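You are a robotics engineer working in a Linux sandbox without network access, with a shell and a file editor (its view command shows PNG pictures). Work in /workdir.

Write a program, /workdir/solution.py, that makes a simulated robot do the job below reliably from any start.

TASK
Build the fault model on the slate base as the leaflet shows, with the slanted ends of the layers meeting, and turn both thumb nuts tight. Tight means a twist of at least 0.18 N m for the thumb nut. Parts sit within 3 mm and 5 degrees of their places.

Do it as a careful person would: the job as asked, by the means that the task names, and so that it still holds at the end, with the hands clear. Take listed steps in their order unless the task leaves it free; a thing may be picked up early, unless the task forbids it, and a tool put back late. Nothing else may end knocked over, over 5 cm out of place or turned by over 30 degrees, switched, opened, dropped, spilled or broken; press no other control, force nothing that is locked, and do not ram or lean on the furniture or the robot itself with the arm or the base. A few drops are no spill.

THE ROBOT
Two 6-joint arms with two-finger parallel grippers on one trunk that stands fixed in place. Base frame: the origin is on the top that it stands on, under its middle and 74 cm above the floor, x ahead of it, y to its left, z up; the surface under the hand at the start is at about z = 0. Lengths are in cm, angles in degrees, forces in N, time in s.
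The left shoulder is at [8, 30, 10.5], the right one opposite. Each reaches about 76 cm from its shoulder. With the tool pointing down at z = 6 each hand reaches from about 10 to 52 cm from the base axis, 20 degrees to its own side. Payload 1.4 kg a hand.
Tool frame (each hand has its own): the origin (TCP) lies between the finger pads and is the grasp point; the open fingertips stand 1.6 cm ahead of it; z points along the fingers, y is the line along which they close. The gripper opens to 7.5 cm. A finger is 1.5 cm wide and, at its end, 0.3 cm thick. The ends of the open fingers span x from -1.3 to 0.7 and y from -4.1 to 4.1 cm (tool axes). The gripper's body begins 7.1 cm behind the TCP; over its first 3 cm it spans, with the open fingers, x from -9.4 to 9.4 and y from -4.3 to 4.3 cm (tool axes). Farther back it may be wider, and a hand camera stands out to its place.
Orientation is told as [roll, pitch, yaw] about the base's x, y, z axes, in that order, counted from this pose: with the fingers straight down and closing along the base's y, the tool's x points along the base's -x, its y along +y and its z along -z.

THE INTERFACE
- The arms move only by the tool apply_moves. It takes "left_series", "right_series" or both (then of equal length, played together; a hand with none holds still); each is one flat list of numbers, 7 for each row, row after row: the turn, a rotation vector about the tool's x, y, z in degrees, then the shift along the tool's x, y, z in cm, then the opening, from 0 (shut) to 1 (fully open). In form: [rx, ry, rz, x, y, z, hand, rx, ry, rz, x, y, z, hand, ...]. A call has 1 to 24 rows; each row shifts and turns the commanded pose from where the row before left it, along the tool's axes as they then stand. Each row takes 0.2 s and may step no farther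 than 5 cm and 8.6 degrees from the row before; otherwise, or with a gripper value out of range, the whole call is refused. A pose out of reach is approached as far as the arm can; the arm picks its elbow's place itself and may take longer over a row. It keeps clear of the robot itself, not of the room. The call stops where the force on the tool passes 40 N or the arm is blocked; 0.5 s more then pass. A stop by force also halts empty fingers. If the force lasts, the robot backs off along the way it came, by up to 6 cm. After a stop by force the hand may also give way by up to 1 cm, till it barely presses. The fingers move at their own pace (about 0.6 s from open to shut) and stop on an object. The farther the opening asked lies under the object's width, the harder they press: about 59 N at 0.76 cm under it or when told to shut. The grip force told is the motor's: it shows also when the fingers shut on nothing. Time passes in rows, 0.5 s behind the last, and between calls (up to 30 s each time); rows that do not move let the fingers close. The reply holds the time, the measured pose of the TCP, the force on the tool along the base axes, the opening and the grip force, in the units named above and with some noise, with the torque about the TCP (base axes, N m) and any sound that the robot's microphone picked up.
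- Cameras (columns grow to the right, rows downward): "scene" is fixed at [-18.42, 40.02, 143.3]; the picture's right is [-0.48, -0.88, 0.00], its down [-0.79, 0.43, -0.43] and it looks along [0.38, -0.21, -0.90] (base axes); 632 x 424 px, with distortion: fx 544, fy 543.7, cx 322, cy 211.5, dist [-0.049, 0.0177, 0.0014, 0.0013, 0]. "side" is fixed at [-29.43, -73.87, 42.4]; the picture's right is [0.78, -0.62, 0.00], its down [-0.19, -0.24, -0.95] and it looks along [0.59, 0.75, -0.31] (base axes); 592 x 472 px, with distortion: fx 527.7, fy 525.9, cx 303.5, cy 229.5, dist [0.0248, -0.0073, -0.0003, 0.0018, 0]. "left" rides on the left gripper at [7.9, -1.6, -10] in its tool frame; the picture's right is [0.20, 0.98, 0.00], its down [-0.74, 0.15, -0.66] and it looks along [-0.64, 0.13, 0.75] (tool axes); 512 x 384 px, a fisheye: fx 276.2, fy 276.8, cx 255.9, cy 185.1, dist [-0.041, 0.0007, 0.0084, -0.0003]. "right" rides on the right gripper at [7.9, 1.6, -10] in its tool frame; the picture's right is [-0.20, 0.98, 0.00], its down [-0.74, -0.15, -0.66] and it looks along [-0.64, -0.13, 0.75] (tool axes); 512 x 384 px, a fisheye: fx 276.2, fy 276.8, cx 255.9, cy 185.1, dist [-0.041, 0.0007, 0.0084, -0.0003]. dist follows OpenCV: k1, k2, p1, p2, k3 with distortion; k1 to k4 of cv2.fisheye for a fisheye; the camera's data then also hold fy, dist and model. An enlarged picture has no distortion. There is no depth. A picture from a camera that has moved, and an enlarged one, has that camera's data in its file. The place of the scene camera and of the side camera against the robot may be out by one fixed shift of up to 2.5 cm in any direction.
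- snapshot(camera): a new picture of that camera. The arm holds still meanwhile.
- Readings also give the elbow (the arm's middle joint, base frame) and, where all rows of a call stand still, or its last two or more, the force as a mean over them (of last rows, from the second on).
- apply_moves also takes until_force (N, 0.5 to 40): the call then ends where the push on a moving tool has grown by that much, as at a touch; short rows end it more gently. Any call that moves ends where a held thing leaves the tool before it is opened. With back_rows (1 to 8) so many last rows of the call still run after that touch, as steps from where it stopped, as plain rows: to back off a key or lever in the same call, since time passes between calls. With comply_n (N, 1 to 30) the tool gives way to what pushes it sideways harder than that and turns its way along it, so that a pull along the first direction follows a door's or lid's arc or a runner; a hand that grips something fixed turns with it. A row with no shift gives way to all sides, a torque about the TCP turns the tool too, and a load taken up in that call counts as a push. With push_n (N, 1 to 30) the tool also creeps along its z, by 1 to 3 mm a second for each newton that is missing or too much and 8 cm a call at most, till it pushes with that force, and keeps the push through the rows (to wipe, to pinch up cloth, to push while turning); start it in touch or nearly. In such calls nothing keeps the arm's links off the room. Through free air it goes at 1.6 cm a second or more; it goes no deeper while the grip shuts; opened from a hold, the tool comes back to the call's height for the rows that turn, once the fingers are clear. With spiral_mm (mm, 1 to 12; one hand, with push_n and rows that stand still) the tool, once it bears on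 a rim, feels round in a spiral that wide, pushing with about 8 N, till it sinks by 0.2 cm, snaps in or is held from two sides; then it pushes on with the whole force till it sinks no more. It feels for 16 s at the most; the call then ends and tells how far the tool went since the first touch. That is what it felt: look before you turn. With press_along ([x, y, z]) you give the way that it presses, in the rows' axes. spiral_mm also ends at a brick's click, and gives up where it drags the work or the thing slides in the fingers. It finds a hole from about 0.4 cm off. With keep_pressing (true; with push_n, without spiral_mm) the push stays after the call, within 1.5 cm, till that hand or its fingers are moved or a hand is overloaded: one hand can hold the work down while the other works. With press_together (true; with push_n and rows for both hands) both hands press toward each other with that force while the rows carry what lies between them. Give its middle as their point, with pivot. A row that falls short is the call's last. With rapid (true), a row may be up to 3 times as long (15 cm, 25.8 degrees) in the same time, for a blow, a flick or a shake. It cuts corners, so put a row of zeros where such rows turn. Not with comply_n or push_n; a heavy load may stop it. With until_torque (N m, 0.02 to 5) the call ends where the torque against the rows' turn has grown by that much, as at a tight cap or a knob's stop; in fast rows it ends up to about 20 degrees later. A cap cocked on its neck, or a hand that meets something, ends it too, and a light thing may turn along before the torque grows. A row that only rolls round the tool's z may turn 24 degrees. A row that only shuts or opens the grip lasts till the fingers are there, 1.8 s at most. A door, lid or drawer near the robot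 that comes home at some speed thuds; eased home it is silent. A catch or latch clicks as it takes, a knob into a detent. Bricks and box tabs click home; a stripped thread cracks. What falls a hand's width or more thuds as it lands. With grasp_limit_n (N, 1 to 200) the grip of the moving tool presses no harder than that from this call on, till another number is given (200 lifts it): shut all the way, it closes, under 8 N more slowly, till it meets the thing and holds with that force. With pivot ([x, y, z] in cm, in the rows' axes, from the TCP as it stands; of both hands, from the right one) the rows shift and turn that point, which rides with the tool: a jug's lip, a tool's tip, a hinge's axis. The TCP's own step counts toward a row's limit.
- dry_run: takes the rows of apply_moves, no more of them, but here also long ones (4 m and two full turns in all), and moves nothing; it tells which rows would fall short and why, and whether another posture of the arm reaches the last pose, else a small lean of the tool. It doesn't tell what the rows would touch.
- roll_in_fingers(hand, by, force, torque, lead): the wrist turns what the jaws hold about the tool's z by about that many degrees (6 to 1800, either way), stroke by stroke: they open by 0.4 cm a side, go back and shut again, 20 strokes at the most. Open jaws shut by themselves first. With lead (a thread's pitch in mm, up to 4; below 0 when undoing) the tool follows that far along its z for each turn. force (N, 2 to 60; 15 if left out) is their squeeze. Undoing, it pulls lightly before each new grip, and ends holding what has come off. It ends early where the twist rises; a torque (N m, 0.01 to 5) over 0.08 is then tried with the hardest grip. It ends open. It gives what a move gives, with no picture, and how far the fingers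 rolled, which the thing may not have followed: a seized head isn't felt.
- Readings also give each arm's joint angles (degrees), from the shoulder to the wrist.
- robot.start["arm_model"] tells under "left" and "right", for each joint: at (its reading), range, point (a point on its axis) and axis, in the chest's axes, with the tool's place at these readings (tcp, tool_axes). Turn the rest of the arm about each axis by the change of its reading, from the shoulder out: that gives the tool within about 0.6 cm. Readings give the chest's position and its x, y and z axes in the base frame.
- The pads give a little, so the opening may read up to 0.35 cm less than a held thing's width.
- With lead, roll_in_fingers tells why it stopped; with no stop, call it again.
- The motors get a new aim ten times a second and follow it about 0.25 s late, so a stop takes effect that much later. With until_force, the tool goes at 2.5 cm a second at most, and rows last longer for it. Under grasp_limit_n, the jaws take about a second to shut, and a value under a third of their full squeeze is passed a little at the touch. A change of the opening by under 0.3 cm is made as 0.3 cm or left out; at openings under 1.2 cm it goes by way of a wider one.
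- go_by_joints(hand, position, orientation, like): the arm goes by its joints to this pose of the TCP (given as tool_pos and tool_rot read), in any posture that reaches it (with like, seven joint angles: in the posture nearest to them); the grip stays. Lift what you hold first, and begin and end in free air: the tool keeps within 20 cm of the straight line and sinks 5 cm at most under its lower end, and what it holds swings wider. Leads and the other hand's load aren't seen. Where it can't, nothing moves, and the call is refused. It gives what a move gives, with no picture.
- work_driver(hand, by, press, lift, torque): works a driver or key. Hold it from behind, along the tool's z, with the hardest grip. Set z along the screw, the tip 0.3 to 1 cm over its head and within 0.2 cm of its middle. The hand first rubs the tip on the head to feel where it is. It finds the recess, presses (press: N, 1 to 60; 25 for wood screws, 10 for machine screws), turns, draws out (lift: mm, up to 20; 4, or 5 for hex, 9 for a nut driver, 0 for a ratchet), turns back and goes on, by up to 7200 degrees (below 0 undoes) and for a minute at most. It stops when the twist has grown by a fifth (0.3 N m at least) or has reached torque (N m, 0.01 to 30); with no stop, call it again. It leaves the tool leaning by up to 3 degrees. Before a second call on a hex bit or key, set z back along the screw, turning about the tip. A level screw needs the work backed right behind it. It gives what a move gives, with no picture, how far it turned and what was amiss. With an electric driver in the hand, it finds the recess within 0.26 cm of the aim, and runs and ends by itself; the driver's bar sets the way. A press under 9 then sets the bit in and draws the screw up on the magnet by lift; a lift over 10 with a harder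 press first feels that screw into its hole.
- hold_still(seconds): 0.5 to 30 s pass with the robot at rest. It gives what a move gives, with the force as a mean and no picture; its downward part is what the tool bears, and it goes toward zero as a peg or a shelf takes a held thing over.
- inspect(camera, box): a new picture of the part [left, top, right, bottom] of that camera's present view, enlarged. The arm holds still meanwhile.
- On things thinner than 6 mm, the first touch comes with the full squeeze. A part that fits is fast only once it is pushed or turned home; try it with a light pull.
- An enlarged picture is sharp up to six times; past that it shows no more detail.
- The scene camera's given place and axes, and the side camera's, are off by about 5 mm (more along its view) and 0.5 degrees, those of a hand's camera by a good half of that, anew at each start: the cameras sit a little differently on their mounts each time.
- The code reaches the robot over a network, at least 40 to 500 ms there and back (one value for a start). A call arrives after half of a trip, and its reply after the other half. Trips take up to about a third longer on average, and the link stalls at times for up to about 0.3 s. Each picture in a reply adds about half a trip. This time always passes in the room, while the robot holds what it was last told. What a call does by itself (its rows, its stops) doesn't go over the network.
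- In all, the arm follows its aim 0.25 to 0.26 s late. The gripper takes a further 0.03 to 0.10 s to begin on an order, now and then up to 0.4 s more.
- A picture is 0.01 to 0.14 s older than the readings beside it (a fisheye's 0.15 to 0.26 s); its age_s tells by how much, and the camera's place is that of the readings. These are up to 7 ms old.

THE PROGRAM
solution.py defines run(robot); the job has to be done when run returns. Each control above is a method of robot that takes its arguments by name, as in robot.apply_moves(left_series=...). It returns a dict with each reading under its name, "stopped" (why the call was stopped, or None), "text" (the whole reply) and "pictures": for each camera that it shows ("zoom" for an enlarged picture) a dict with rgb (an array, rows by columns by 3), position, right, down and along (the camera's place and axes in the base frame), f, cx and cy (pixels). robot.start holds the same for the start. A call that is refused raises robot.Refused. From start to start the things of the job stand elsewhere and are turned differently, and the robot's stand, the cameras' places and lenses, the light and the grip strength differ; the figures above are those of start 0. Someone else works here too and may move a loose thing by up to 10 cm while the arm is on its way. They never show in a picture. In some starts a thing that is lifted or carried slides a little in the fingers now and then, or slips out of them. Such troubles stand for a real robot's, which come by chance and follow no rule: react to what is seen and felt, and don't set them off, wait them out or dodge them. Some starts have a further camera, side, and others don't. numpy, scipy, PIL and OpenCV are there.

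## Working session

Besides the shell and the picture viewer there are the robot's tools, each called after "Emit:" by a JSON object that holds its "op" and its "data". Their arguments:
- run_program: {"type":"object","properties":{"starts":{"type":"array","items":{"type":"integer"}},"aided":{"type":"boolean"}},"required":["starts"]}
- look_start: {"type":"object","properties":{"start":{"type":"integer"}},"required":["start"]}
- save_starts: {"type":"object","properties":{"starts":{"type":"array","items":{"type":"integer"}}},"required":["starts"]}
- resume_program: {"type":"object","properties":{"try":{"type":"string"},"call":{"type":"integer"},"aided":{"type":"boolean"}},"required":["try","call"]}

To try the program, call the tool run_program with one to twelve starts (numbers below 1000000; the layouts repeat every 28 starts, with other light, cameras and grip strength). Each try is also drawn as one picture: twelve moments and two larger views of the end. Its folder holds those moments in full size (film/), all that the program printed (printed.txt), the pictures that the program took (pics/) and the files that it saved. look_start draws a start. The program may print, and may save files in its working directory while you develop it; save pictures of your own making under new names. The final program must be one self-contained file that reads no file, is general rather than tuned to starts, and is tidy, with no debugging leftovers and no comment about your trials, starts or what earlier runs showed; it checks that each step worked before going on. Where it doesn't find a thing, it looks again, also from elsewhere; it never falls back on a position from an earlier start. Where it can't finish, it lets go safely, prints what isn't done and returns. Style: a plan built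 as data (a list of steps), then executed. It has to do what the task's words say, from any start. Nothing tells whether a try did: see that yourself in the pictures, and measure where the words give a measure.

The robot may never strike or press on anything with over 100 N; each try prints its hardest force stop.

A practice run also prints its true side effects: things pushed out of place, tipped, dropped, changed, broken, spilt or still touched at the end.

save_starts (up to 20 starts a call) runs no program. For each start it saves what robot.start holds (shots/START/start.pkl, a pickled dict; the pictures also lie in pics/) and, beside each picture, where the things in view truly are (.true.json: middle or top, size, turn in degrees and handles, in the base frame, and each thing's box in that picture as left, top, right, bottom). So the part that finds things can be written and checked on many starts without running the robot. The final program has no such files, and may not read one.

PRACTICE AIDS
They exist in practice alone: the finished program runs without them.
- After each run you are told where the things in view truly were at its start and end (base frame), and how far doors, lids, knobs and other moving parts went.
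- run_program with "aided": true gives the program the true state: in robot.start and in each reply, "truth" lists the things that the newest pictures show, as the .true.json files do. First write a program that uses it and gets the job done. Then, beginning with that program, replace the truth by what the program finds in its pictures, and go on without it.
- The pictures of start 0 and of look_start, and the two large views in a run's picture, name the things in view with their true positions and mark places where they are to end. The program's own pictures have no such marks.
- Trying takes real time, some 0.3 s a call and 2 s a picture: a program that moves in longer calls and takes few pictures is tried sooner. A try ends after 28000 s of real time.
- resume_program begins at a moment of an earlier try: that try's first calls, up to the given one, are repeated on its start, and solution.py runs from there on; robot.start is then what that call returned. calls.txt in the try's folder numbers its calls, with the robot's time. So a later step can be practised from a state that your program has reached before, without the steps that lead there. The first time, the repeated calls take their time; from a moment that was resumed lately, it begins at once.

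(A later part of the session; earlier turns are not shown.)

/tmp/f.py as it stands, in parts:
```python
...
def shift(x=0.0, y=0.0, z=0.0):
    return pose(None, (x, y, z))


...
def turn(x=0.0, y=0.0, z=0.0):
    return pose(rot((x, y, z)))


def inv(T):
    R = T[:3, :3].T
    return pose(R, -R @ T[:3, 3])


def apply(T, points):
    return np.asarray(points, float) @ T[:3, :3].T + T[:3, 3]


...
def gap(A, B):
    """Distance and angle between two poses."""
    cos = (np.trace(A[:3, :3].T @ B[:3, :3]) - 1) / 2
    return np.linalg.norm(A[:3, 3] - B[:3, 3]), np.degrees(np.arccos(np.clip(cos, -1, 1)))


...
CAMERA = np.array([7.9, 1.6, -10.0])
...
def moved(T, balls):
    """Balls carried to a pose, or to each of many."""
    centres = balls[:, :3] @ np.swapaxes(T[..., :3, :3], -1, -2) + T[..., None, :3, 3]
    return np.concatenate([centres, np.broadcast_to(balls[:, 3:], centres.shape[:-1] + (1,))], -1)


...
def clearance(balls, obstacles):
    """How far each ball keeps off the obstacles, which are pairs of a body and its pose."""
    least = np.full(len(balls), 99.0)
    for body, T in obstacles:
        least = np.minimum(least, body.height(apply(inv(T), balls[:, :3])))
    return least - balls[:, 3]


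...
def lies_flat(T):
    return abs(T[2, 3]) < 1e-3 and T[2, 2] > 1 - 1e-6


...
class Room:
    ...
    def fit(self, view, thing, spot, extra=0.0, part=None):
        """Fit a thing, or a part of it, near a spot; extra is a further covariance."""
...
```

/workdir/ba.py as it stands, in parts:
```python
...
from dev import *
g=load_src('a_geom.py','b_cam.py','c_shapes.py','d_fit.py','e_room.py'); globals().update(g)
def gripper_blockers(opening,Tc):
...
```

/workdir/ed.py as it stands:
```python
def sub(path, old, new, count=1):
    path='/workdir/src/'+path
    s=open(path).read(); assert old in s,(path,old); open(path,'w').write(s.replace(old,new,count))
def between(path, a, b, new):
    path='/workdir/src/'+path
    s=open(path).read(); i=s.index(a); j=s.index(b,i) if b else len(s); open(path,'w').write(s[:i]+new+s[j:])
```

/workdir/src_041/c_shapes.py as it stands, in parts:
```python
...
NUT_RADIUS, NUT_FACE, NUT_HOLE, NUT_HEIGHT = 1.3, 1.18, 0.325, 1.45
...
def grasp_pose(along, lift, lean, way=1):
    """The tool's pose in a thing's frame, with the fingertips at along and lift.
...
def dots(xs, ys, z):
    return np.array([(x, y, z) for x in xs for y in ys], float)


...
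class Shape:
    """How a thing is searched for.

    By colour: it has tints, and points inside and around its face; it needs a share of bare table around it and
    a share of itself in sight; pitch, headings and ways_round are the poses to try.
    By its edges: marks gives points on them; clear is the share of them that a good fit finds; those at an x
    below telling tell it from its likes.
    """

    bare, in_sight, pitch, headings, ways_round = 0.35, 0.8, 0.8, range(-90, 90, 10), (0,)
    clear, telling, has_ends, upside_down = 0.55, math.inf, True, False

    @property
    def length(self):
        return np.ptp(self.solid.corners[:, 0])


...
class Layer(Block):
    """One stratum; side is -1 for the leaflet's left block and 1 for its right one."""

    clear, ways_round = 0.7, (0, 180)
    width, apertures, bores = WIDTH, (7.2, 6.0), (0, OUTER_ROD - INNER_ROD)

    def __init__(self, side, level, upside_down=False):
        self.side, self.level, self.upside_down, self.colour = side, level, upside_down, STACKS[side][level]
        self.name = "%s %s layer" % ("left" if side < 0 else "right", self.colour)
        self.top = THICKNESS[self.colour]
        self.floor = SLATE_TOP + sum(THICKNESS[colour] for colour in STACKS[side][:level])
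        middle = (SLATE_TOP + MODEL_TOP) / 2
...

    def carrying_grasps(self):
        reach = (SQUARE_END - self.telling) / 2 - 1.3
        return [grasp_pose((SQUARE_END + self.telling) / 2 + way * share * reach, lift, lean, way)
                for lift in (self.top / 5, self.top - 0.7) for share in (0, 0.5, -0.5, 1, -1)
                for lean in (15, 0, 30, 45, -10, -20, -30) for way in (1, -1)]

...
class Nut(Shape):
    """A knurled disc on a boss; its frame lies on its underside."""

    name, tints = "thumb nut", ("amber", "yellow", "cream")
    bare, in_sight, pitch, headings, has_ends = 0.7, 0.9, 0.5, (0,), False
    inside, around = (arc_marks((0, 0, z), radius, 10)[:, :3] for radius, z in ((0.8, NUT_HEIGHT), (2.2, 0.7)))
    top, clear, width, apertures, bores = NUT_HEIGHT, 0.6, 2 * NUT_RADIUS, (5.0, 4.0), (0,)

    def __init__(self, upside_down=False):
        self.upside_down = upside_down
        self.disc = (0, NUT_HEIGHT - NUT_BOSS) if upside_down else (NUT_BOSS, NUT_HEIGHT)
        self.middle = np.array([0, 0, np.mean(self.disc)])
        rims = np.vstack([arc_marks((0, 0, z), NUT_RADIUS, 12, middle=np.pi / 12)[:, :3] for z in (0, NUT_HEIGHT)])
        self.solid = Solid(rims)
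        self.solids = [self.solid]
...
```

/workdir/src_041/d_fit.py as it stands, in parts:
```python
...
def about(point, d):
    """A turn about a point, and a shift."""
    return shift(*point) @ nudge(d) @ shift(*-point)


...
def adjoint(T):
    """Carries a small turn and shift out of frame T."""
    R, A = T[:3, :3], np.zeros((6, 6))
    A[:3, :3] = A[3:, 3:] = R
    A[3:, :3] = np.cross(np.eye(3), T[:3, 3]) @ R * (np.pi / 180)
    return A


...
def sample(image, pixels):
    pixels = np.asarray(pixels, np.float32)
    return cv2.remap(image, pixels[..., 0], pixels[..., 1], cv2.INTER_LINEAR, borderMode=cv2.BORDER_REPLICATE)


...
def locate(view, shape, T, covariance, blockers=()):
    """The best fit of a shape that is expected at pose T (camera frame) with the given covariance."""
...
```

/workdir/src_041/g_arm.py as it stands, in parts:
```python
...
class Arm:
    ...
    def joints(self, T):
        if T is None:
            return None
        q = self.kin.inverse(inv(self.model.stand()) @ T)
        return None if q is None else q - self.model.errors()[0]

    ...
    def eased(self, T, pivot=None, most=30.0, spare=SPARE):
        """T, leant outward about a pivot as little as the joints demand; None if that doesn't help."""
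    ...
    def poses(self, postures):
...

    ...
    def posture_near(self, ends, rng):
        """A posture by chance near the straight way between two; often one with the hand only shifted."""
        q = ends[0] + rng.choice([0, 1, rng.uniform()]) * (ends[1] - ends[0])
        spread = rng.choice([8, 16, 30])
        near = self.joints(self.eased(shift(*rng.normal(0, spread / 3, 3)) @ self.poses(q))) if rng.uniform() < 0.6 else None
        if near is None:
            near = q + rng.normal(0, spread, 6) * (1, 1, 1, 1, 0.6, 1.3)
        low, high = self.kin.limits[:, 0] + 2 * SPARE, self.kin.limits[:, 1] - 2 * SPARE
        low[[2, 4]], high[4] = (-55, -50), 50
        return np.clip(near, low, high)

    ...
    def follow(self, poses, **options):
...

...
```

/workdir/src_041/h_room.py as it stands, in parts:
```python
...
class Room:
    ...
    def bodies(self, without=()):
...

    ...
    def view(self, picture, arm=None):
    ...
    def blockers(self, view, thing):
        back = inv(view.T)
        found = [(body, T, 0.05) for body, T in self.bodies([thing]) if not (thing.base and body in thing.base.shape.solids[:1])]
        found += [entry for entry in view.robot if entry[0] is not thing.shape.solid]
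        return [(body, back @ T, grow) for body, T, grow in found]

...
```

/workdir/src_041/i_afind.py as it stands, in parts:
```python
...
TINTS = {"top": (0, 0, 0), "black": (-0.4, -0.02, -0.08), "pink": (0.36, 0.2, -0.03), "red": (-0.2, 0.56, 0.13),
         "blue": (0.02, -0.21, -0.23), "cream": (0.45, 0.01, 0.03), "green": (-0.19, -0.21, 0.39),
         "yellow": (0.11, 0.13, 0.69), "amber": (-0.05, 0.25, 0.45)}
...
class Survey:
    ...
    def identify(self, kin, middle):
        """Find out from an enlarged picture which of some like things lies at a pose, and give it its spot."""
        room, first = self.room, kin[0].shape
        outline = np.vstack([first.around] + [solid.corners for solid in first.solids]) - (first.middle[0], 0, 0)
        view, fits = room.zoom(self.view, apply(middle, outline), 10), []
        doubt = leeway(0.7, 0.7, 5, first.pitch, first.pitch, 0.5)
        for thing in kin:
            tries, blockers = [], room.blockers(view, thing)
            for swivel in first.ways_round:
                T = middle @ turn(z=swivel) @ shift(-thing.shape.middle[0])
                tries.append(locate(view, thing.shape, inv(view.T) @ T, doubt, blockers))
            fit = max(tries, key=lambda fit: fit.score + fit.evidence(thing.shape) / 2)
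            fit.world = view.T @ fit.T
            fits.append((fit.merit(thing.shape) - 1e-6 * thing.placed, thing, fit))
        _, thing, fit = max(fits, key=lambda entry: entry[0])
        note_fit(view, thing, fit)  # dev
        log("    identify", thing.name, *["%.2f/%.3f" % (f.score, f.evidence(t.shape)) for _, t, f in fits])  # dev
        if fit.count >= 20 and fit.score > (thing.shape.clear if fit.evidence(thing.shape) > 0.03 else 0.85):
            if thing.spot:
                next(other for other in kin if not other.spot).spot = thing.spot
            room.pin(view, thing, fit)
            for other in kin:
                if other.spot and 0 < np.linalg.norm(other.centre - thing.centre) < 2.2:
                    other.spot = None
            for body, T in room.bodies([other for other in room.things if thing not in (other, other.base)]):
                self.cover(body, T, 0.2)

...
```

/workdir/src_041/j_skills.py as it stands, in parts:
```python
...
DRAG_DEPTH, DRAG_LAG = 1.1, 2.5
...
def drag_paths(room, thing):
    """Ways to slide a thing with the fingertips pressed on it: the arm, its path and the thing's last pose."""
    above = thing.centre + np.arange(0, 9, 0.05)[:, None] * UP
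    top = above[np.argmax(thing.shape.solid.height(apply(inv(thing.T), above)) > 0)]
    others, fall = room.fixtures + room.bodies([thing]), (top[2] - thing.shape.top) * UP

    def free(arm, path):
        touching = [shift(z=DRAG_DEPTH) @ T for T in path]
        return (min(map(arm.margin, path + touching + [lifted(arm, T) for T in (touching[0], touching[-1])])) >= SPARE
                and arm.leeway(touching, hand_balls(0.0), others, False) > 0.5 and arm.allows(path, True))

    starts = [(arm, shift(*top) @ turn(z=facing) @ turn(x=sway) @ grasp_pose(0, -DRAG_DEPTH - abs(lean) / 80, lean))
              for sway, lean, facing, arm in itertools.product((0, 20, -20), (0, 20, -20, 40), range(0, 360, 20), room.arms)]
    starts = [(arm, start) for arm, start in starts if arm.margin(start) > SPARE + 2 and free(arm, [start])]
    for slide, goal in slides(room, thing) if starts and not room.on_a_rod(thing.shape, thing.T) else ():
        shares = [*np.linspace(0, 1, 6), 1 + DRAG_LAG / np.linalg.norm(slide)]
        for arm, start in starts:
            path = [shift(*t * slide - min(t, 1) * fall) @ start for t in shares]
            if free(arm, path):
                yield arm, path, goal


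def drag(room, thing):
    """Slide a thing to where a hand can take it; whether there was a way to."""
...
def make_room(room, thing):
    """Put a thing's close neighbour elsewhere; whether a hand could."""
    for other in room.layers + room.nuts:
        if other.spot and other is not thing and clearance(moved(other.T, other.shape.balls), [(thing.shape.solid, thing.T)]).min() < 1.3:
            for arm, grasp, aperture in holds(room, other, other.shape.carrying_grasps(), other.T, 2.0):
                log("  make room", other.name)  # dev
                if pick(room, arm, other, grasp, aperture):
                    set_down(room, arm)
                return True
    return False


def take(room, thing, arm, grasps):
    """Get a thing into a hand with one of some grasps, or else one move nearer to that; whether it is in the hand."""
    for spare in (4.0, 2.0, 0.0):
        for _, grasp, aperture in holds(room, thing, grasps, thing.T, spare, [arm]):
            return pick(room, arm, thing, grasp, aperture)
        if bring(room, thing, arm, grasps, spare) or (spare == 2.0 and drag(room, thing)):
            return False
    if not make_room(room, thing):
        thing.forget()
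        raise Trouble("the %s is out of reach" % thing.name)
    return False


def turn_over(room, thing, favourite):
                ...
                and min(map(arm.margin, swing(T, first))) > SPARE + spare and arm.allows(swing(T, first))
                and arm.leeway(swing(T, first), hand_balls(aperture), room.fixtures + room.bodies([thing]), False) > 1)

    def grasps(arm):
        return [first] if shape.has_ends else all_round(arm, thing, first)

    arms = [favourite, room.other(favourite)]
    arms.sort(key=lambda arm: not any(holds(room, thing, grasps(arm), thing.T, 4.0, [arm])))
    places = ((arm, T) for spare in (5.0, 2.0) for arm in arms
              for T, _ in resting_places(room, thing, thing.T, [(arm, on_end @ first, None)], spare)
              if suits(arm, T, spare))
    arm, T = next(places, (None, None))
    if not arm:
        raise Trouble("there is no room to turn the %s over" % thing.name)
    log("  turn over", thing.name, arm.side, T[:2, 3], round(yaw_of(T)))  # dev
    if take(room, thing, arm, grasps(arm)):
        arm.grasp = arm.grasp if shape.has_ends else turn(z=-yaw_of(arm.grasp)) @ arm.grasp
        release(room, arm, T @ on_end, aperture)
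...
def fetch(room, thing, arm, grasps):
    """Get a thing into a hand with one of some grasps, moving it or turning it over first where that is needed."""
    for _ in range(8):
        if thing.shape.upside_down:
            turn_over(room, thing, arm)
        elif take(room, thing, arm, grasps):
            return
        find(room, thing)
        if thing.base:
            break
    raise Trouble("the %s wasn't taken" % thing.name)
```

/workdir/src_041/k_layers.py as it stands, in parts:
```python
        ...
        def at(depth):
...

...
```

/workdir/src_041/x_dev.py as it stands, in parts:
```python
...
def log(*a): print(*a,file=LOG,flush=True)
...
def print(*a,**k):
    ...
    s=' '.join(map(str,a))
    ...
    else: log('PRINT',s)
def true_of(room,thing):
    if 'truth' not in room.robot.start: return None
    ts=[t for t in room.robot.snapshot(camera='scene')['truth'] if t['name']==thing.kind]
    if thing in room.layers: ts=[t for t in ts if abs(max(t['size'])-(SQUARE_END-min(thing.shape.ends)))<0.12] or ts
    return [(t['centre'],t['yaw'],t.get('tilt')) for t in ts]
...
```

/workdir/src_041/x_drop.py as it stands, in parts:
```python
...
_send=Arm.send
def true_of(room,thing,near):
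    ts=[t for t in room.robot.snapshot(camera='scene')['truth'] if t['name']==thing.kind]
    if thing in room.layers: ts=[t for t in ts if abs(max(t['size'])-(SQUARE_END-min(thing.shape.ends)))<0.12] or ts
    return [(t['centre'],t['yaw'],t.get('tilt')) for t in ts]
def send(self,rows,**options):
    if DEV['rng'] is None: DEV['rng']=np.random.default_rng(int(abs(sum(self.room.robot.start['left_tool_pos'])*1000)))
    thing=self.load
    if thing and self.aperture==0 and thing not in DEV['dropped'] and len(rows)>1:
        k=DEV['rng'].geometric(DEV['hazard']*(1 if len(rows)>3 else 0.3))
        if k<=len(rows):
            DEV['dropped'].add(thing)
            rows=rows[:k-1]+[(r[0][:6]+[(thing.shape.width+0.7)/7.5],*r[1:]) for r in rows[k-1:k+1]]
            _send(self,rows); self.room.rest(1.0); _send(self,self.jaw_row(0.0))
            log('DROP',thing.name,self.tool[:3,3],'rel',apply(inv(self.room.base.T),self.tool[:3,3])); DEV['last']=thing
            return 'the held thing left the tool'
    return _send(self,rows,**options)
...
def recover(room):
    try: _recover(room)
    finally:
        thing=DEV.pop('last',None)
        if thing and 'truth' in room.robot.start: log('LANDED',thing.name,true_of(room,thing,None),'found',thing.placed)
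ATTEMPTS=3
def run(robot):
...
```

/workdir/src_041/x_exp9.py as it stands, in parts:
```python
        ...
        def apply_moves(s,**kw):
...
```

```bash
cd /workdir && python3 - <<'E'
import glob,re
rows=[]
for f in sorted(glob.glob('runs/02[4-9]_*/log.txt')+glob.glob('runs/03*_*/log.txt')+glob.glob('runs/04*_*/log.txt')):
    L=open(f).read().split('\n')
    for i,l in enumerate(L):
        if 'identify thumb' in l:
            s=float(l.split()[3].split('/')[0])
            if s>0.56:
                c=[x for x in L[max(0,i-3):i] if 'candidate' in x][-1]
                rows.append((s,f.split('/')[1],c.strip()[20:],L[i-1].split()[2],L[i-1].split()[-1]))
rows.sort()
for r in rows:
    if r[0]<0.89: print(r)
print(sorted(float(r[2].split()[0]) for r in rows if r[0]>=0.89))
E
```

```text
(0.57, '024_start87', '0.5 [25. 61.] 0', 'right', '48')
(0.59, '024_start87', '0.4 [28. 61.] 0', 'right', '43')
(0.59, '030_start120', '0.41 [62.  48.5] 0', 'right', '15')
(0.6, '024_start87', '0.55 [19.5 62. ] 0', 'right', '60')
(0.6, '030_start111', '0.93 [38.5 -3.5] 0', 'scene', '102')
(0.6, '030_start120', '0.55 [ 48. -82.] 0', 'left', '26')
(0.62, '030_start118', '0.82 [36.5 81. ] 0', 'left', '37')
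(0.62, '030_start131', '0.62 [20.  54.5] 0', 'right', '43')
(0.63, '030_start111', '0.87 [ 57.5 -74. ] 0', 'right', '40')
(0.63, '030_start116', '0.81 [ 1.5 11. ] 0', 'right', '59')
(0.63, '040_start131', '0.61 [ 37.  -35.5] 0', 'left', '24')
(0.65, '030_start108', '0.73 [48.  56.5] 0', 'right', '40')
(0.65, '030_start108', '0.74 [48.5 56.5] 0', 'right', '40')
(0.68, '030_start108', '1.0 [48. -5.] 0', 'scene', '92')
(0.7, '030_start118', '0.95 [ 43. -13.] 0', 'right', '105')
(0.71, '030_start131', '0.67 [49.   7.5] 0', 'scene', '102')
(0.71, '030_start131', '0.77 [49.   7.5] 0', 'scene', '102')
(0.71, '030_start131', '0.79 [49.   7.5] 0', 'scene', '102')
(0.71, '030_start131', '0.8 [49.   7.5] 0', 'scene', '102')
(0.72, '030_start131', '0.64 [49.   7.5] 0', 'scene', '102')
(0.72, '030_start131', '0.65 [49.   7.5] 0', 'scene', '102')
(0.72, '030_start131', '0.68 [49.   7.5] 0', 'scene', '102')
(0.72, '030_start131', '0.78 [49.   7.5] 0', 'scene', '102')
(0.72, '030_start131', '0.79 [49.   7.5] 0', 'scene', '102')
(0.78, '030_start111', '0.63 [45. 13.] 0', 'scene', '102')
(0.78, '030_start111', '0.63 [45. 13.] 0', 'scene', '102')
(0.78, '030_start111', '0.63 [45. 13.] 0', 'scene', '102')
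(0.78, '030_start111', '0.71 [45.  12.5] 0', 'scene', '102')
(0.78, '030_start111', '0.71 [45.  12.5] 0', 'scene', '102')
(0.81, '029_start106', '0.81 [ 43.5 -21. ] 0', 'right', '81')
(0.83, '030_start118', '0.82 [39.5 36. ] 0', 'right', '56')
(0.84, '030_start116', '0.78 [11.5 45.5] 0', 'left', '105')
(0.84, '030_start118', '0.84 [39.5 36. ] 0', 'right', '57')
(0.85, '030_start118', '0.8 [39.  35.5] 0', 'right', '66')
(0.85, '030_start131', '0.49 [48.   7.5] 0', 'left', '81')
(0.86, '030_start118', '0.99 [ 43.  -13.5] 0', 'right', '92')
(0.86, '030_start131', '0.5 [48.   7.5] 0', 'left', '81')
(0.87, '030_start118', '0.99 [ 43.  -13.5] 0', 'right', '91')
(0.87, '030_start120', '1.0 [30.5 39.5] 0', 'left', '105')
(0.87, '030_start131', '0.5 [48.   7.5] 0', 'left', '81')
(0.88, '030_start116', '0.51 [11.5 44.5] 0', 'left', '87')
[0.51, 0.54, 0.55, 0.57, 0.57, 0.59, 0.59, 0.6, 0.6, 0.61, 0.62, 0.64, 0.65, 0.66, 0.66, 0.66, 0.67, 0.67, 0.68, 0.68, 0.7, 0.74, 0.75, 0.76, 0.76, 0.76, 0.76, 0.77, 0.79, 0.81, 0.85, 0.88, 0.9, 0.91, 0.91, 0.92, 0.93, 0.93, 0.93, 0.94, 0.95, 0.95, 0.96, 0.97, 0.97, 0.98, 0.98, 0.98, 0.99, 0.99, 0.99, 0.99, 0.99, 0.99, 0.99, 0.99, 0.99, 0.99, 0.99, 0.99, 1.0, 1.0, 1.0, 1.0, 1.0, 1.0, 1.0, 1.0, 1.0, 1.0, 1.0, 1.0, 1.0, 1.0, 1.0, 1.0, 1.0, 1.0, 1.0, 1.0, 1.0, 1.0, 1.0, 1.0, 1.0, 1.0, 1.0, 1.0, 1.0, 1.0, 1.0, 1.0, 1.0, 1.0, 1.0, 1.0]
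```

```bash
cd /workdir && python3 - <<'E'
from ed import *
sub('j_skills.py',"for spare in (5.0, 2.0) for arm in arms\n","for arm in arms for spare in (5.0, 2.0)\n")
sub('j_skills.py','''    """Get a thing into a hand with one of some grasps, or else one move nearer to that; whether it is in the hand."""
    for spare in (4.0, 2.0, 0.0):''','''    """Get a thing into a hand with one of some grasps, or else one move nearer to that; whether it is in the hand."""
    tightest = 2.0 if lies_flat(thing.T) else 0.0
    for spare in (4.0, 2.0, 0.0):''')
sub('j_skills.py',"(spare == 2.0 and drag(room, thing))","(spare == tightest and drag(room, thing))")
sub('j_skills.py',"    for _ in range(8):\n        if thing.shape.upside_down","    for _ in range(12):\n        if thing.shape.upside_down")
sub('c_shapes.py','''    By its edges: marks gives points on them; clear is the share of them that a good fit finds; those at an x
    below telling tell it from its likes.''','''    By its edges: marks gives points on them; clear is the share of them that shows it where it is expected, and
    proof the share that does so anywhere; those at an x below telling tell it from its likes.''')
sub('c_shapes.py',"    clear, telling, has_ends, upside_down = 0.55, math.inf, True, False","    clear, proof, telling, has_ends, upside_down = 0.55, 0.55, math.inf, True, False")
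sub('c_shapes.py',"    clear, ways_round = 0.7, (0, 180)","    clear, proof, ways_round = 0.7, 0.7, (0, 180)")
sub('c_shapes.py',"    top, clear, width, apertures, bores = NUT_HEIGHT, 0.6, 2 * NUT_RADIUS, (5.0, 4.0), (0,)","    clear, proof = 0.6, 0.79\n    top, width, apertures, bores = NUT_HEIGHT, 2 * NUT_RADIUS, (5.0, 4.0), (0,)")
sub('i_afind.py',"fit.score > (thing.shape.clear if fit.evidence","fit.score > (thing.shape.proof if fit.evidence")
between('x_drop.py',"def true_of(","def send(","")
sub('x_drop.py',"true_of(room,thing,None)","true_of(room,thing)")
sub('x_drop.py',"ATTEMPTS=3","ATTEMPTS=6")
E
python3 final.py /tmp/f.py; awk 'length>120{print FILENAME": "FNR": "$0}' src/[a-w]_*.py | grep -v '# dev$'
```

```text
undefined set() 
unused {None, '_'} 
long [313, 385, 387, 727, 1014, 1211, 1275, 1431, 1455, 1528, 1564, 1583, 1656, 2164, 2193, 2330, 2426] 2640
src/c_shapes.py: 93:     return np.vstack([dots(np.linspace(x0 + 1, x1 - 1, 6), (-y, y), z), dots((x0, x1), np.linspace(1 - y, y - 1, 4), z)])
src/c_shapes.py: 166:         tilts = [(roll, 0) for roll in range(-72, 91, 18)] + [(0, pitch) for pitch in (-65, -45, -30, -15, 15, 30, 45, 65, 90)]
src/c_shapes.py: 168:                 for roll, pitch in tilts + list(itertools.product((-25, 25), (-18, 18))) for heading in range(0, 360, 8)]
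src/d_fit.py: 211:     turns = [about(shape.middle, (0, 0, a, 0, 0, 0)) for a in np.linspace(-swivel, swivel, 1 + 2 * math.ceil(swivel / 3))]
src/f_calib.py: 184:         J = np.c_[joints, joints * self.loads, adjoint(shift(*arm.kin.foot)), adjoint(tool @ shift(*CAMERA * (1, 0, 1)))]
src/g_arm.py: 189:         near = self.joints(self.eased(shift(*rng.normal(0, spread / 3, 3)) @ self.poses(q))) if rng.uniform() < 0.6 else None
src/g_arm.py: 253:             self.room.reading = reply = self.room.robot.apply_moves(**{self.side + "_series": sum(series, [])}, **options)
src/h_room.py: 99:         view.robot += [(other.load.shape.solid, other.tool @ inv(other.grasp), 0.2) for other in self.arms if other.load]
src/h_room.py: 123:         found = [(body, T, 0.05) for body, T in self.bodies([thing]) if not (thing.base and body in thing.base.shape.solids[:1])]
src/h_room.py: 199:         fit = locate(view, arm.load.shape, inv(view.T) @ arm.tool @ inv(arm.grasp), covariance, self.blockers(view, arm.load))
src/i_afind.py: 30:         like = {name: 1 / (1e-3 + np.square((colour - tint) * (0.45, 1, 1)).sum(2)) ** 3 for name, tint in TINTS.items()}
src/i_afind.py: 49:             shares += [seen.mean(1)] + [(sample(image, pixels) * seen).sum(1) / (seen.sum(1) + 1e-6) for image in images]
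src/i_afind.py: 124:             score[np.linalg.norm(places - point, axis=1) < 0.6 * shape.width] *= 0.4 if gap(eye, self.view.T)[0] < 3 else 0.9
src/j_skills.py: 216:               for sway, lean, facing, arm in itertools.product((0, 20, -20), (0, 20, -20, 40), range(0, 360, 20), room.arms)]
src/j_skills.py: 247:         if other.spot and other is not thing and clearance(moved(other.T, other.shape.balls), [(thing.shape.solid, thing.T)]).min() < 1.3:
src/k_layers.py: 60:         arm.follow([turn(z=360 * t) @ shift(radius + 0.15 * t) @ turn(z=-360 * t) @ at(depth) for t in np.linspace(0, 1, 10)])
src/l_nuts.py: 37:         return [self.at(height, heading) @ grasp for heading in np.linspace(start, end, 1 + math.ceil(abs(end - start) / step))[1:]]
```

```bash
cd /workdir && cat src/d_fit.py src/e_room.py src/i_calibrate.py
```

```text
# ---------------------------------------------------------------- fitting outlines to pictures


def nudge(d):
    """The pose of a small turn (degrees) and shift."""
    return pose(rot(d[:3]), d[3:])


def about(point, d):
    """A turn about a point, and a shift."""
    return shift(*point) @ nudge(d) @ shift(*-point)


def offset(A, B):
    D = inv(A) @ B
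    return np.r_[rotvec(D), D[:3, 3]]


def adjoint(T):
    """Carries a small turn and shift out of frame T."""
    R, A = T[:3, :3], np.zeros((6, 6))
    A[:3, :3] = A[3:, 3:] = R
    A[3:, :3] = np.cross(np.eye(3), T[:3, 3]) @ R * (np.pi / 180)
    return A


def leeway(*deviations):
    """The covariance of independent turns about, and shifts along, a frame's axes."""
    return np.diag(np.square(deviations))


def sample(image, pixels):
    pixels = np.asarray(pixels, np.float32)
    return cv2.remap(image, pixels[..., 0], pixels[..., 1], cv2.INTER_LINEAR, borderMode=cv2.BORDER_REPLICATE)


def in_picture(view, pixels, border=3):
    x, y = pixels[..., 0], pixels[..., 1]
    inside = (x > border) & (y > border) & (x < view.width - 1 - border) & (y < view.height - 1 - border)
    if view.model == "fisheye":
        inside &= np.hypot(x - view.width / 2, y - view.height / 2) < 0.53 * view.width
    return inside


def unhidden(view, points, blockers):
    """Which points (camera frame) a view shows."""
    keep = in_picture(view, view.pixels(points)) & (points[:, 2] > 1)
    for solid, at, grow in blockers:
        back = inv(at)
        keep &= ~solid.hides(back[:3, 3], apply(back, points), grow)
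    return keep


def visible_marks(view, shape, T, blockers, spacing):
    """Marks on the edges of a shape at pose T (camera frame) that no blocker hides."""
    eye = inv(T)[:3, 3]
    marks = shape.marks(eye, spacing * np.linalg.norm(eye - shape.middle) / view.f[0])
    return marks[unhidden(view, apply(T, marks[:, :3]), blockers)]


def marks_in_view(view, marks, T):
    pixels = view.pixels(apply(T, marks[:, :3]))
    along = view.pixels(apply(T, marks[:, :3] + 0.02 * marks[:, 3:6])) - pixels
    along /= np.maximum(np.linalg.norm(along, axis=1, keepdims=True), 1e-9)
    return pixels, along, along[:, ::-1] * (1, -1)


def find_steps(view, pixels, along, normal, reach, blur):
    """The steps in colour across each mark: their distances from it and their weights."""
    pad = int(4 * blur) + 2
    s = np.arange(-reach - pad, reach + pad + 0.1, 0.5)
    grid = pixels[:, None] + s[None, :, None] * normal[:, None]
    profile = np.mean([sample(view.levels, grid + t * blur * along[:, None]) for t in (-1.5, -0.5, 0.5, 1.5)], 0)
    sharp, broad = (ndimage.gaussian_filter1d(profile, k * blur, axis=1, order=1) * blur * n
                    for k, n in ((1.2, 5.0), (4.0, 10.0)))
    slope = np.linalg.norm(sharp, axis=2)
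    left, mid, right = slope[:, :-2], slope[:, 1:-1], slope[:, 2:]
    peak = (mid > left) & (mid >= right) & (np.abs(s[1:-1]) <= reach)
    where = s[1:-1] + 0.25 * (left - right) / np.minimum(left - 2 * mid + right, -1e-6)
    sharp, broad = (np.linalg.norm(g / (profile + 30), axis=2)[:, 1:-1] for g in (sharp, broad))
    power = np.sqrt(sharp * np.minimum(broad, 2 * sharp)) * peak
    best = np.argsort(-power, axis=1)[:, :5]
    power = np.take_along_axis(power, best, 1)
    return np.take_along_axis(where, best, 1) * (power > 0), power ** 2 / (power ** 2 + 0.12 ** 2)


class Fit:
    """A pose in the camera's frame, and what the picture tells about it; found is how well each mark met an edge.

    T respects the prior pose; free is where the picture alone would put it.
    """

    def __init__(self, T, free=None, information=None, marks=np.zeros((0, 7)), found=np.zeros(0)):
        self.T, self.free, self.information, self.marks, self.found = T, free, information, marks, found
        self.count, self.weights = len(marks), marks[:, 6] / (marks[:, 6].sum() + 1e-9)
        self.score = self.weights @ found

    def evidence(self, shape):
        """Above zero where the edges that tell a shape from its likes were found."""
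        return (self.weights * (self.found - 0.45))[self.marks[:, 0] < shape.telling].sum()

    def likeness(self, shape):
        """About 1 where the shape lies just so, and less for one that is the wrong way up or round."""
        return (self.score + min(self.evidence(shape), 0.12)) * min(1, self.count / 50)

    def merit(self, shape):
        return self.score + 2 * self.evidence(shape)


def fit_edges(view, shape, T, prior, covariance, reach, blockers, blur):
    """Move a shape from pose T (camera frame) till its edges lie on those in the picture."""
    stiff = np.linalg.inv(covariance)
    fine = 0.8 * blur
    widths = [max(fine, w) for w in (reach / 1.5, reach / 2.5, reach / 4.5)] + [1.3 * fine, fine]
    for stage, width in enumerate(widths):
        marks = visible_marks(view, shape, T, blockers, 5 * blur)
        if len(marks) < 8:
            return Fit(T)
        pixels, along, normal = marks_in_view(view, marks, T)
        where, weight = find_steps(view, pixels, along, normal, max(reach if stage == 0 else 2.5 * width, 2.5), blur)
        J = np.stack([((view.pixels(apply(T @ nudge(d), marks[:, :3])) - pixels) * normal).sum(1) / 0.01
                      for d in 0.01 * np.eye(6)], 1)
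        away, d = offset(prior, T), np.zeros(6)
        for _ in range(5):
            miss = where - (J @ d)[:, None]
            pull = weight * np.exp(-0.5 * (miss / width) ** 2)
            total = pull.sum(1)
            w = marks[:, 6] * total / (total + 0.3) / width ** 2
            information = J.T @ (J * w[:, None])
            aim = (pull * miss).sum(1) / np.maximum(total, 1e-9)
            d += np.linalg.solve(information + stiff, J.T @ (w * aim) - stiff @ (away + d))
        T = T @ nudge(d)
    found = (weight * np.exp(-0.5 * ((where - (J @ d)[:, None]) / (1.5 * fine)) ** 2)).max(1)
    free = T @ nudge(np.linalg.solve(information + leeway(*[0.3] * 3, *[1.0] * 3), stiff @ (away + d)))
    return Fit(T, free, information, marks, found)


def edge_scores(view, marks, T, moves, blur):
    """How well the marks lie on edges for each move (camera frame) of the shape at pose T."""
    key = "tensor %.1f" % blur
    if not hasattr(view, key):
        smooth = cv2.GaussianBlur(np.log(view.levels + 30), (0, 0), blur)
        gx, gy = (cv2.Sobel(smooth, cv2.CV_32F, *d) * (0.3 * blur) for d in ((1, 0), (0, 1)))
        setattr(view, key, np.dstack([(gx * gx).sum(2), (gx * gy).sum(2), (gy * gy).sum(2)]))
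    normal = marks_in_view(view, marks, T)[2]
    points = np.einsum("kij,nj->kni", moves[:, :3, :3], apply(T, marks[:, :3])) + moves[:, None, :3, 3]
    pixels = view.pixels(points)
    g = sample(getattr(view, key), pixels)
    nx, ny = normal.T
    across = g[..., 0] * nx * nx + 2 * g[..., 1] * nx * ny + g[..., 2] * ny * ny
    across = np.maximum(0, 3 * across - 2 * (g[..., 0] + g[..., 2]))
    return np.average(across / (across + 0.15 ** 2) * in_picture(view, pixels), axis=1, weights=marks[:, 6])


def coverage(view, shape, T, colour, shifts=np.zeros((1, 2))):
    """The sum of an image over a shape's silhouette, for each of some shifts in pixels."""
    outline = view.pixels(apply(T, shape.solid.corners))
    pitch, mask = np.ptp(outline, axis=0).max() / 24, np.zeros((25, 25), np.uint8)
    cv2.fillConvexPoly(mask, cv2.convexHull(np.int32((outline - outline.min(0)) / pitch * 16)), 1, shift=4)
    return sample(colour, outline.min(0) + pitch * np.argwhere(mask.T) + shifts[:, None]).sum(1) * pitch ** 2


def search_edges(view, shape, poses, span, blockers, blur, count=3, colour=None):
    """The best few places of a shape within span pixels of some poses, which differ only in how they are turned.

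    colour is an image that is 1 where the shape's colour is seen, and -1 where another is.
    """
    steps = np.arange(-span, span + 0.1, 2.0 * blur)
    centre = apply(poses[0], shape.middle)
    right = np.cross((0, 1, 0), centre)
    right /= np.linalg.norm(right)
    down = np.cross(centre, right) / np.linalg.norm(centre)
    shifts = np.stack(np.meshgrid(steps, steps, indexing="ij"), -1).reshape(-1, 2)
    moves = np.tile(np.eye(4), (len(shifts), 1, 1))
    moves[:, :3, :3] = Rotation.from_rotvec(shifts @ (down, -right) / view.f[0]).as_matrix()
    scores, covered = np.zeros((len(poses), len(moves))), np.ones((len(poses), len(moves)))
    if colour is not None:
        covered = np.maximum([coverage(view, shape, P, colour, shifts) for P in poses], 1e-6)
    for k, P in enumerate(poses):
        marks = visible_marks(view, shape, P, blockers, 8 * blur) if covered[k].max() > 0.6 * covered.max() else ()
        if len(marks) >= 8:
            scores[k] = edge_scores(view, marks, P, moves, 1.6 * blur) * covered[k]
    scores = scores.reshape(len(poses), len(steps), -1)
    peaks = (scores * (scores == ndimage.maximum_filter(scores, 5))).ravel()
    return [moves[i % len(moves)] @ poses[i // len(moves)] for i in np.argsort(-peaks)[:count]]


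def either_way(shape, T, swivel, slack):
    """A shape either way up and round at a pose: each time the shape, its pose and the covariance of that."""
    for way_up, angle in itertools.product((shape, shape.turned_over()), shape.ways_round):
        A = adjoint(shift(*way_up.middle))
        yield way_up, T @ about(way_up.middle, (0, 0, angle, 0, 0, 0)), A @ leeway(*[swivel] * 3, *[slack] * 3) @ A.T


def fit_freely(view, shape, T, covariance, blockers):
    """Fit a shape whose pose is only roughly known."""
    fit, reach = Fit(T), 0.17 * shape.width * view.f[0] / np.linalg.norm(T[:3, 3])
    for share in (1.0, 0.5, 0.5):
        fit = fit_edges(view, shape, fit.T, fit.T, covariance, share * reach, blockers, 2.6 * share * view.blur)
    return fit


def locate(view, shape, T, covariance, blockers=()):
    """The best fit of a shape that is expected at pose T (camera frame) with the given covariance."""
    centre = apply(T, shape.middle)
    across = np.eye(3) - np.outer(centre, centre) / (centre @ centre)
    J = across @ T[:3, :3] @ adjoint(shift(*-shape.middle))[3:]
    scale = view.f[0] / np.linalg.norm(centre)
    span = 2.5 * scale * math.sqrt(np.linalg.eigvalsh(J @ covariance @ J.T)[-1])
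    swivel = min(2.0 * math.sqrt(covariance[2, 2]), 15.0) if shape.has_ends else 0.0
    turns = [about(shape.middle, (0, 0, a, 0, 0, 0)) for a in np.linspace(-swivel, swivel, 1 + 2 * math.ceil(swivel / 3))]
    blur, best = view.blur, Fit(T)
    for _ in range(4):
        starts = [(best.T, 2.5 * blur), (best.T, np.clip(span, 5 * blur, 9 * blur))]
        if span > 7 * blur or swivel > 3:
            places = search_edges(view, shape, best.T @ turns, span, blockers, max(1.5 * blur, span / 24))
            starts += [(S, 6 * blur) for S in places]
        fits = [fit_edges(view, shape, S, T, covariance, reach, blockers, blur) for S, reach in starts]
        before, best = best, max([best] + fits, key=lambda fit: fit.score)
        if span < 20 * blur or best.score > 0.9 or best.score < before.score + 0.02:
            break
    return best
# ---------------------------------------------------------------- the robot's shape

FULL_OPENING = 7.5
CAMERA = np.array([7.9, 1.6, -10.0])


class Balls:
    """A body made of balls, given as rows of x, y, z and radius."""

    def __init__(self, rows):
        self.centres, self.radii = rows[:, :3], rows[:, 3]

    def height(self, points):
        return (cdist(points, self.centres) - self.radii).min(1)

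    def hides(self, eye, points, grow=0.0):
        rays = points - eye
        length = np.linalg.norm(rays, axis=1, keepdims=True)
        along = rays / length @ (self.centres - eye).T
        nearest = np.clip(along, 0, length)
        beside = ((self.centres - eye) ** 2).sum(1) - 2 * along * nearest + nearest ** 2
        return (beside < (self.radii + grow) ** 2).any(1)


def chain(a, b, n):
    return np.linspace(np.array(a, float), np.array(b, float), n)


def moved(T, balls):
    """Balls carried to a pose, or to each of many."""
    centres = balls[:, :3] @ np.swapaxes(T[..., :3, :3], -1, -2) + T[..., None, :3, 3]
    return np.concatenate([centres, np.broadcast_to(balls[:, 3:], centres.shape[:-1] + (1,))], -1)


@functools.lru_cache
def hand_balls(opening):
    """Balls in the tool's frame that cover the fingers, body, motor and camera."""
    y = opening / 2
    finger = np.vstack([chain((0.35, y + 0.2, 1.3, 0.3), (0.0, y + 1.1, -6.0, 1.3), 7),
                        chain((-0.5, y + 0.2, 1.3, 0.3), (-4.0, y + 0.9, -5.0, 1.3), 6),
                        chain((-6.3, y + 1.0, -6.4, 1.3), (-8.5, y + 1.0, -6.8, 1.3), 2)])
    body = [(x, v, -8.3, 1.4) for x in np.linspace(-8.4, -0.3, 6) for v in (-3.2, -1.6, 0, 1.6, 3.2)]
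    rest = [(-4.4, 0, -11.5, 3.3), (-4.4, 0, -15, 3.6), (-8, 0, -10.5, 2), (8.3, 1.6, -10.6, 1.8),
            (8.3, -1.6, -10.6, 1.8)]
    return np.vstack([finger, finger * (1, -1, 1, 1), body, rest, chain((0, 0, -12, 1.2), (6, 0, -11.2, 1.6), 4)])


def hand_solids(opening):
    """The fingers and the gripper's body, as they block the hand camera's view."""
    outline = ((0.6, 1.6, 0.3), (-0.7, 1.6, 0.3), (0.9, -7, 2.3), (-6.6, -7, 2.3))
    fingers = [Solid([(x, side * (opening / 2 + t), z) for x, z, thick in outline for t in (0, thick)])
               for side in (-1, 1)]
    return fingers + [box((-9.4, 0.9), (-4.5, 4.5), (-20, -6.0))]


def link_balls(kin, frames):
    """Balls along the upper arm and forearm, and round the wrist and its motor."""
    shoulder, elbow, bend, wrist = kin.points[1:5]
    links = (chain((*shoulder, 5.5), (*elbow, 5.5), 5), chain((*elbow + (6, 0, 6), 5), (*bend, 4.5), 5),
             np.array([(*wrist, 5.5), (*wrist + (5.7, 0, 0), 4.6)]))
    return np.concatenate([moved(frames[..., i + 1, :, :], balls) for i, balls in enumerate(links)], -2)


def column(*rings):
    """The hull of level rings, each given as x, y, z and radius."""
    return Solid(np.vstack([arc_marks(ring[:3], ring[3], 10)[:, :3] for ring in rings]))


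def fixed_solids(feet):
    """The camera's mast, and the arms' feet with their plates."""
    solids = [column((0, 0, 0, 5.7), (0, 0, 5, 5.7), (0, 0, 11, 3.7)), column((0, 0, 10, 2.9), (-22, 0, 60, 4.0))]
    for x, y, _ in feet:
        solids += [box((x - 3.8, x + 3.8), (y - 10.2, y + 10.2), (0, 0.4)), column((x, y, 0, 4.0), (x, y, 8, 4.0))]
    return solids


def guarded_bodies(feet):
    """About the space round its trunk and feet that the robot keeps its hands out of."""
    balls = [(0, 0, 3, 4.8), (0, 0, 11, 3.8), (-3, 0, 17, 3.8)] + [(x + 0.4, y, 9.8, 6.2) for x, y, _ in feet]
    return [Balls(np.array(balls))] + [box((x - 3.4, x + 4), (y - 11, y + 11), (-9, 6.7)) for x, y, _ in feet]


def clearance(balls, obstacles):
    """How far each ball keeps off the obstacles, which are pairs of a body and its pose."""
    least = np.full(len(balls), 99.0)
    for body, T in obstacles:
        least = np.minimum(least, body.height(apply(inv(T), balls[:, :3])))
    return least - balls[:, 3]
# ---------------------------------------------------------------- getting to know the arms


def calibrate(room, arm):
    """Look at the base from the poses where the arm's model is least sure."""
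    find(room, room.base, room.leaflet)
    park(room.other(arm))

    def doubt(T):
        q = arm.joints(T)
        eye = HandEye(arm.model, q, 0.0, arm.kin.forward(q))
        C, J = eye.model()
        J = adjoint(inv(C)) @ J * np.array([0.2, 0.2, 0.2, 1, 1, 1])[:, None]
        return np.trace(J @ room.estimate.covariance[np.ix_(eye.index, eye.index)] @ J.T)

    poses, seen = lookouts(room, arm, functools.partial(in_full_view, point=room.base.centre)), 0
    for _ in range(min(12, len(poses))):
        T = poses.pop(int(np.argmax([doubt(T) / (60 + arm.span(arm.q, arm.joints(T))) for T in poses])))
        arm.travel(T, 4.0 if seen < 2 else 2.5)
        view = room.snapshot(arm)
        fit = room.fit(view, room.base, room.base.spot)
        if fit.count >= 60 and fit.score > 0.68:
            room.estimate.record(view.eye, room.base.spot, fit)
            room.estimate.solve()
            room.learn_from(view, [room.base])
            seen += 1
        if seen == 7:
            return
    room.base.spot, arm.model = None, arm.new_model()
    raise Trouble("the %s hand's camera doesn't find the base" % arm.side)


def see_base(room, view):
    """The base's pose as a hand's camera has it."""
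    fit = room.fit(view, room.base, room.base.spot)
    if fit.count < 30:
        return room.base.T
    if fit.score < 0.42:
        room.base.spot = None
        raise Trouble("the base is not where it was")
    room.estimate.record(view.eye, room.base.spot, fit)
    room.estimate.solve()
    view.T = view.eye.model()[0]
    note_base(room, view.T @ fit.T)  # dev
    return view.T @ fit.T


def label_vote(room, view):
    """Above zero if the label seems to be at the base's -y: it is brighter than the slate beside it."""
    T = see_base(room, view)
    T = inv(view.T) @ T
    side, levels = np.sign(inv(T)[1, 3]), []
    for xs in (np.linspace(-4.5, 4.5, 12), (-12, -10.5, -9, -7.5, 7.5, 9, 10.5, 12)):
        points = apply(T, np.vstack([dots(xs, [side * 5.95], z) for z in (0.8, 1.1, 1.4)]))
        points = points[unhidden(view, points, room.blockers(view, room.base))]
        if len(points) < 9:
            return 0.0
        levels.append(np.percentile(sample(view.levels, view.pixels(points)[None]).mean(2), 60))
    log("   label", side, math.log((levels[0] + 10) / (levels[1] + 10)))  # dev
    return -side * np.clip(math.log((levels[0] + 10) / (levels[1] + 10)) / 0.28 - 1, -1, 1)


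def read_label(room):
    """Look at a long face of the base, and turn the base's frame so that the label is at -y."""
    find(room, room.base)
    base, votes = room.base.T, 0.0

    def faces_side(T):
        eye = apply(inv(base) @ T, CAMERA * (1, 0, 1))
        face = np.array([0, math.copysign(6, eye[1]), 1])
        return abs(eye[1]) - 6 > 0.45 * np.linalg.norm(eye - face) and in_full_view(T, apply(base, face))

    for arm in reversed(room.arms):
        for T in lookouts(room, arm, faces_side)[:4]:
            park(room.other(arm))
            arm.travel(T)
            votes += label_vote(room, room.snapshot(arm))
            if abs(votes) > 1.5:
                room.base.spot = room.base.spot if votes > 0 else room.base.spot.turned_round()
                room.base.shape.headings = yaw_of(room.base.T) + np.arange(-80, 81, 10)
                return
    raise Trouble("the base's label can't be made out")
```

```bash
cd /workdir && sed -n 176,190p src/f_calib.py; python3 - <<'E'
from ed import *
sub('c_shapes.py',"    return np.vstack([dots(np.linspace(x0 + 1, x1 - 1, 6), (-y, y), z), dots((x0, x1), np.linspace(1 - y, y - 1, 4), z)])",
"    return np.vstack([dots(np.linspace(x0 + 1, x1 - 1, 6), (-y, y), z),\n                      dots((x0, x1), np.linspace(1 - y, y - 1, 4), z)])")
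between('c_shapes.py',"        tilts = [(roll, 0) for","\n    def carrying_grasps",
'''        tilts = [(roll, 0) for roll in range(-72, 91, 18)]
        tilts += [(0, pitch) for pitch in (-65, -45, -30, -15, 15, 30, 45, 65, 90)]
        tilts += itertools.product((-25, 25), (-18, 18))
        return [turn(z=heading) @ turn(y=pitch) @ turn(x=roll) for roll, pitch in tilts for heading in range(0, 360, 8)]
''')
sub('d_fit.py',"    turns = [about(shape.middle, (0, 0, a, 0, 0, 0)) for a in np.linspace(-swivel, swivel, 1 + 2 * math.ceil(swivel / 3))]",
"    angles = np.linspace(-swivel, swivel, 1 + 2 * math.ceil(swivel / 3))\n    turns = [about(shape.middle, (0, 0, angle, 0, 0, 0)) for angle in angles]")
sub('f_calib.py',"        J = np.c_[joints, joints * self.loads, adjoint(shift(*arm.kin.foot)), adjoint(tool @ shift(*CAMERA * (1, 0, 1)))]",
"        mounts = shift(*arm.kin.foot), tool @ shift(*CAMERA * (1, 0, 1))\n        J = np.hstack([joints, joints * self.loads, *map(adjoint, mounts)])")
sub('g_arm.py','''        spread = rng.choice([8, 16, 30])
        near = self.joints(self.eased(shift(*rng.normal(0, spread / 3, 3)) @ self.poses(q))) if rng.uniform() < 0.6 else None
''','''        spread, near = rng.choice([8, 16, 30]), None
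        if rng.uniform() < 0.6:
            near = self.joints(self.eased(shift(*rng.normal(0, spread / 3, 3)) @ self.poses(q)))
''')
sub('g_arm.py','''            self.room.reading = reply = self.room.robot.apply_moves(**{self.side + "_series": sum(series, [])}, **options)
''','''            options[self.side + "_series"] = sum(series, [])
            self.room.reading = reply = self.room.robot.apply_moves(**options)
''')
sub('h_room.py',"        view.robot += [(other.load.shape.solid, other.tool @ inv(other.grasp), 0.2) for other in self.arms if other.load]",
"        view.robot += [(each.load.shape.solid, each.tool @ inv(each.grasp), 0.2) for each in self.arms if each.load]")
sub('h_room.py','''        back = inv(view.T)
        found = [(body, T, 0.05) for body, T in self.bodies([thing]) if not (thing.base and body in thing.base.shape.solids[:1])]
''','''        back, slate = inv(view.T), thing.base and thing.base.shape.solid
        found = [(body, T, 0.05) for body, T in self.bodies([thing]) if body is not slate]
''')
sub('h_room.py','''        fit = locate(view, arm.load.shape, inv(view.T) @ arm.tool @ inv(arm.grasp), covariance, self.blockers(view, arm.load))
''','''        expected = inv(view.T) @ arm.tool @ inv(arm.grasp)
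        fit = locate(view, arm.load.shape, expected, covariance, self.blockers(view, arm.load))
''')
sub('i_afind.py',"        like = {name: 1 / (1e-3 + np.square((colour - tint) * (0.45, 1, 1)).sum(2)) ** 3 for name, tint in TINTS.items()}",
"        like = {name: 1 / (1e-3 + np.square((colour - tint) * (0.45, 1, 1)).sum(2)) ** 3\n                for name, tint in TINTS.items()}")
sub('i_afind.py',"            shares += [seen.mean(1)] + [(sample(image, pixels) * seen).sum(1) / (seen.sum(1) + 1e-6) for image in images]",
"            shares.append(seen.mean(1))\n            shares += [(sample(image, pixels) * seen).sum(1) / (seen.sum(1) + 1e-6) for image in images]")
sub('i_afind.py',"            score[np.linalg.norm(places - point, axis=1) < 0.6 * shape.width] *= 0.4 if gap(eye, self.view.T)[0] < 3 else 0.9",
"            same_view = gap(eye, self.view.T)[0] < 3\n            score[np.linalg.norm(places - point, axis=1) < 0.6 * shape.width] *= 0.4 if same_view else 0.9")
sub('j_skills.py','''    starts = [(arm, shift(*top) @ turn(z=facing) @ turn(x=sway) @ grasp_pose(0, -DRAG_DEPTH - abs(lean) / 80, lean))
              for sway, lean, facing, arm in itertools.product((0, 20, -20), (0, 20, -20, 40), range(0, 360, 20), room.arms)]
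''','''    ways = itertools.product((0, 20, -20), (0, 20, -20, 40), range(0, 360, 20), room.arms)
    starts = [(arm, shift(*top) @ turn(z=facing) @ turn(x=sway) @ grasp_pose(0, -DRAG_DEPTH - abs(lean) / 80, lean))
              for sway, lean, facing, arm in ways]
''')
sub('j_skills.py','''    for other in room.layers + room.nuts:
        if other.spot and other is not thing and clearance(moved(other.T, other.shape.balls), [(thing.shape.solid, thing.T)]).min() < 1.3:
''','''    body = [(thing.shape.solid, thing.T)]
    for other in room.layers + room.nuts:
        if other.spot and other is not thing and clearance(moved(other.T, other.shape.balls), body).min() < 1.3:
''')
sub('k_layers.py',"        arm.follow([turn(z=360 * t) @ shift(radius + 0.15 * t) @ turn(z=-360 * t) @ at(depth) for t in np.linspace(0, 1, 10)])",
"        circle = [apply(turn(z=360 * t), (radius + 0.15 * t, 0, 0)) for t in np.linspace(0, 1, 10)]\n        arm.follow([shift(*point) @ at(depth) for point in circle])")
sub('l_nuts.py',"        return [self.at(height, heading) @ grasp for heading in np.linspace(start, end, 1 + math.ceil(abs(end - start) / step))[1:]]",
"        headings = np.linspace(start, end, 1 + math.ceil(abs(end - start) / step))\n        return [self.at(height, heading) @ grasp for heading in headings[1:]]")
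E
python3 final.py /tmp/f.py; (timeout 500 python3 t_over.py 24 3 > /tmp/o1.txt 2>&1 &) ; timeout 500 python3 plan_test.py 10 11 12 13 24 25 26 27 2>&1 | tail -9; cat /tmp/o1.txt
```

```text
    def model(self):
        arm = self.arm
        stand = arm.stand()
        frames = stand @ np.array(arm.kin.frames(arm.true_joints(self.q, self.loads)))
        axes, points = arm.axes(frames)
        joints = np.c_[axes, np.cross(points, axes) * (np.pi / 180)].T
        tool = frames[5] @ arm.kin.home
        J = np.c_[joints, joints * self.loads, adjoint(shift(*arm.kin.foot)), adjoint(tool @ shift(*CAMERA * (1, 0, 1)))]
        return tool @ arm.mount() @ self.on_tool, J

    @staticmethod
    def jitter(T):
        A = adjoint(inv(T))
        return A @ leeway(0.08, 0.08, 0.08, 0.03, 0.03, 0.03) @ A.T
undefined set() 
unused {None, '_'} 
long [] 2654
10 21 45.2 2028 []
11 23 46.2 2330 []
12 21 35.3 2012 []
13 22 39.6 2216 []
24 20 27.0 1719 []
25 21 71.8 2229 []
26 22 48.6 2130 []
27 22 45.3 2310 []
24 60 [3, 2, 1, 2, 2, 1]
3 26 [2, 2, 1, 2, 1, 1]
```

```bash
cd /workdir && python3 final.py && rm -rf src_042 && cp -r src src_042 && grep -n "log(\|note_\|DEV\|open(\|pickle\|# dev" solution.py; python3 -c "import solution; print('ok')"
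```

```text
undefined set() 
unused {None, '_'} 
long [] 2654
660:        smooth = cv2.GaussianBlur(np.log(view.levels + 30), (0, 0), blur)
933:    DEVIATION = (0.4, 0.4, 0.4, 1.4, 1.4, 1.4)
953:    DEVIATION = np.r_[(0.6, 0.7, 1.0, 3.0, 3.0, 3.0), (0.05, 0.03, 0.04, 0.2, 0.3, 0.6),
959:        self.index = estimate.add(self.GUESS, self.DEVIATION)
1385:        self.scene = self.estimate.add(np.zeros(6), FixedEye.DEVIATION)
1564:        self.top = np.median(np.log(view.levels[near[:, 1], near[:, 0]] + 10), 0)
1569:        light = np.log(cv2.GaussianBlur(view.levels, (0, 0), blur) + 10) - self.top
1936:    return -side * np.clip(math.log((levels[0] + 10) / (levels[1] + 10)) / 0.28 - 1, -1, 1)
ok
```

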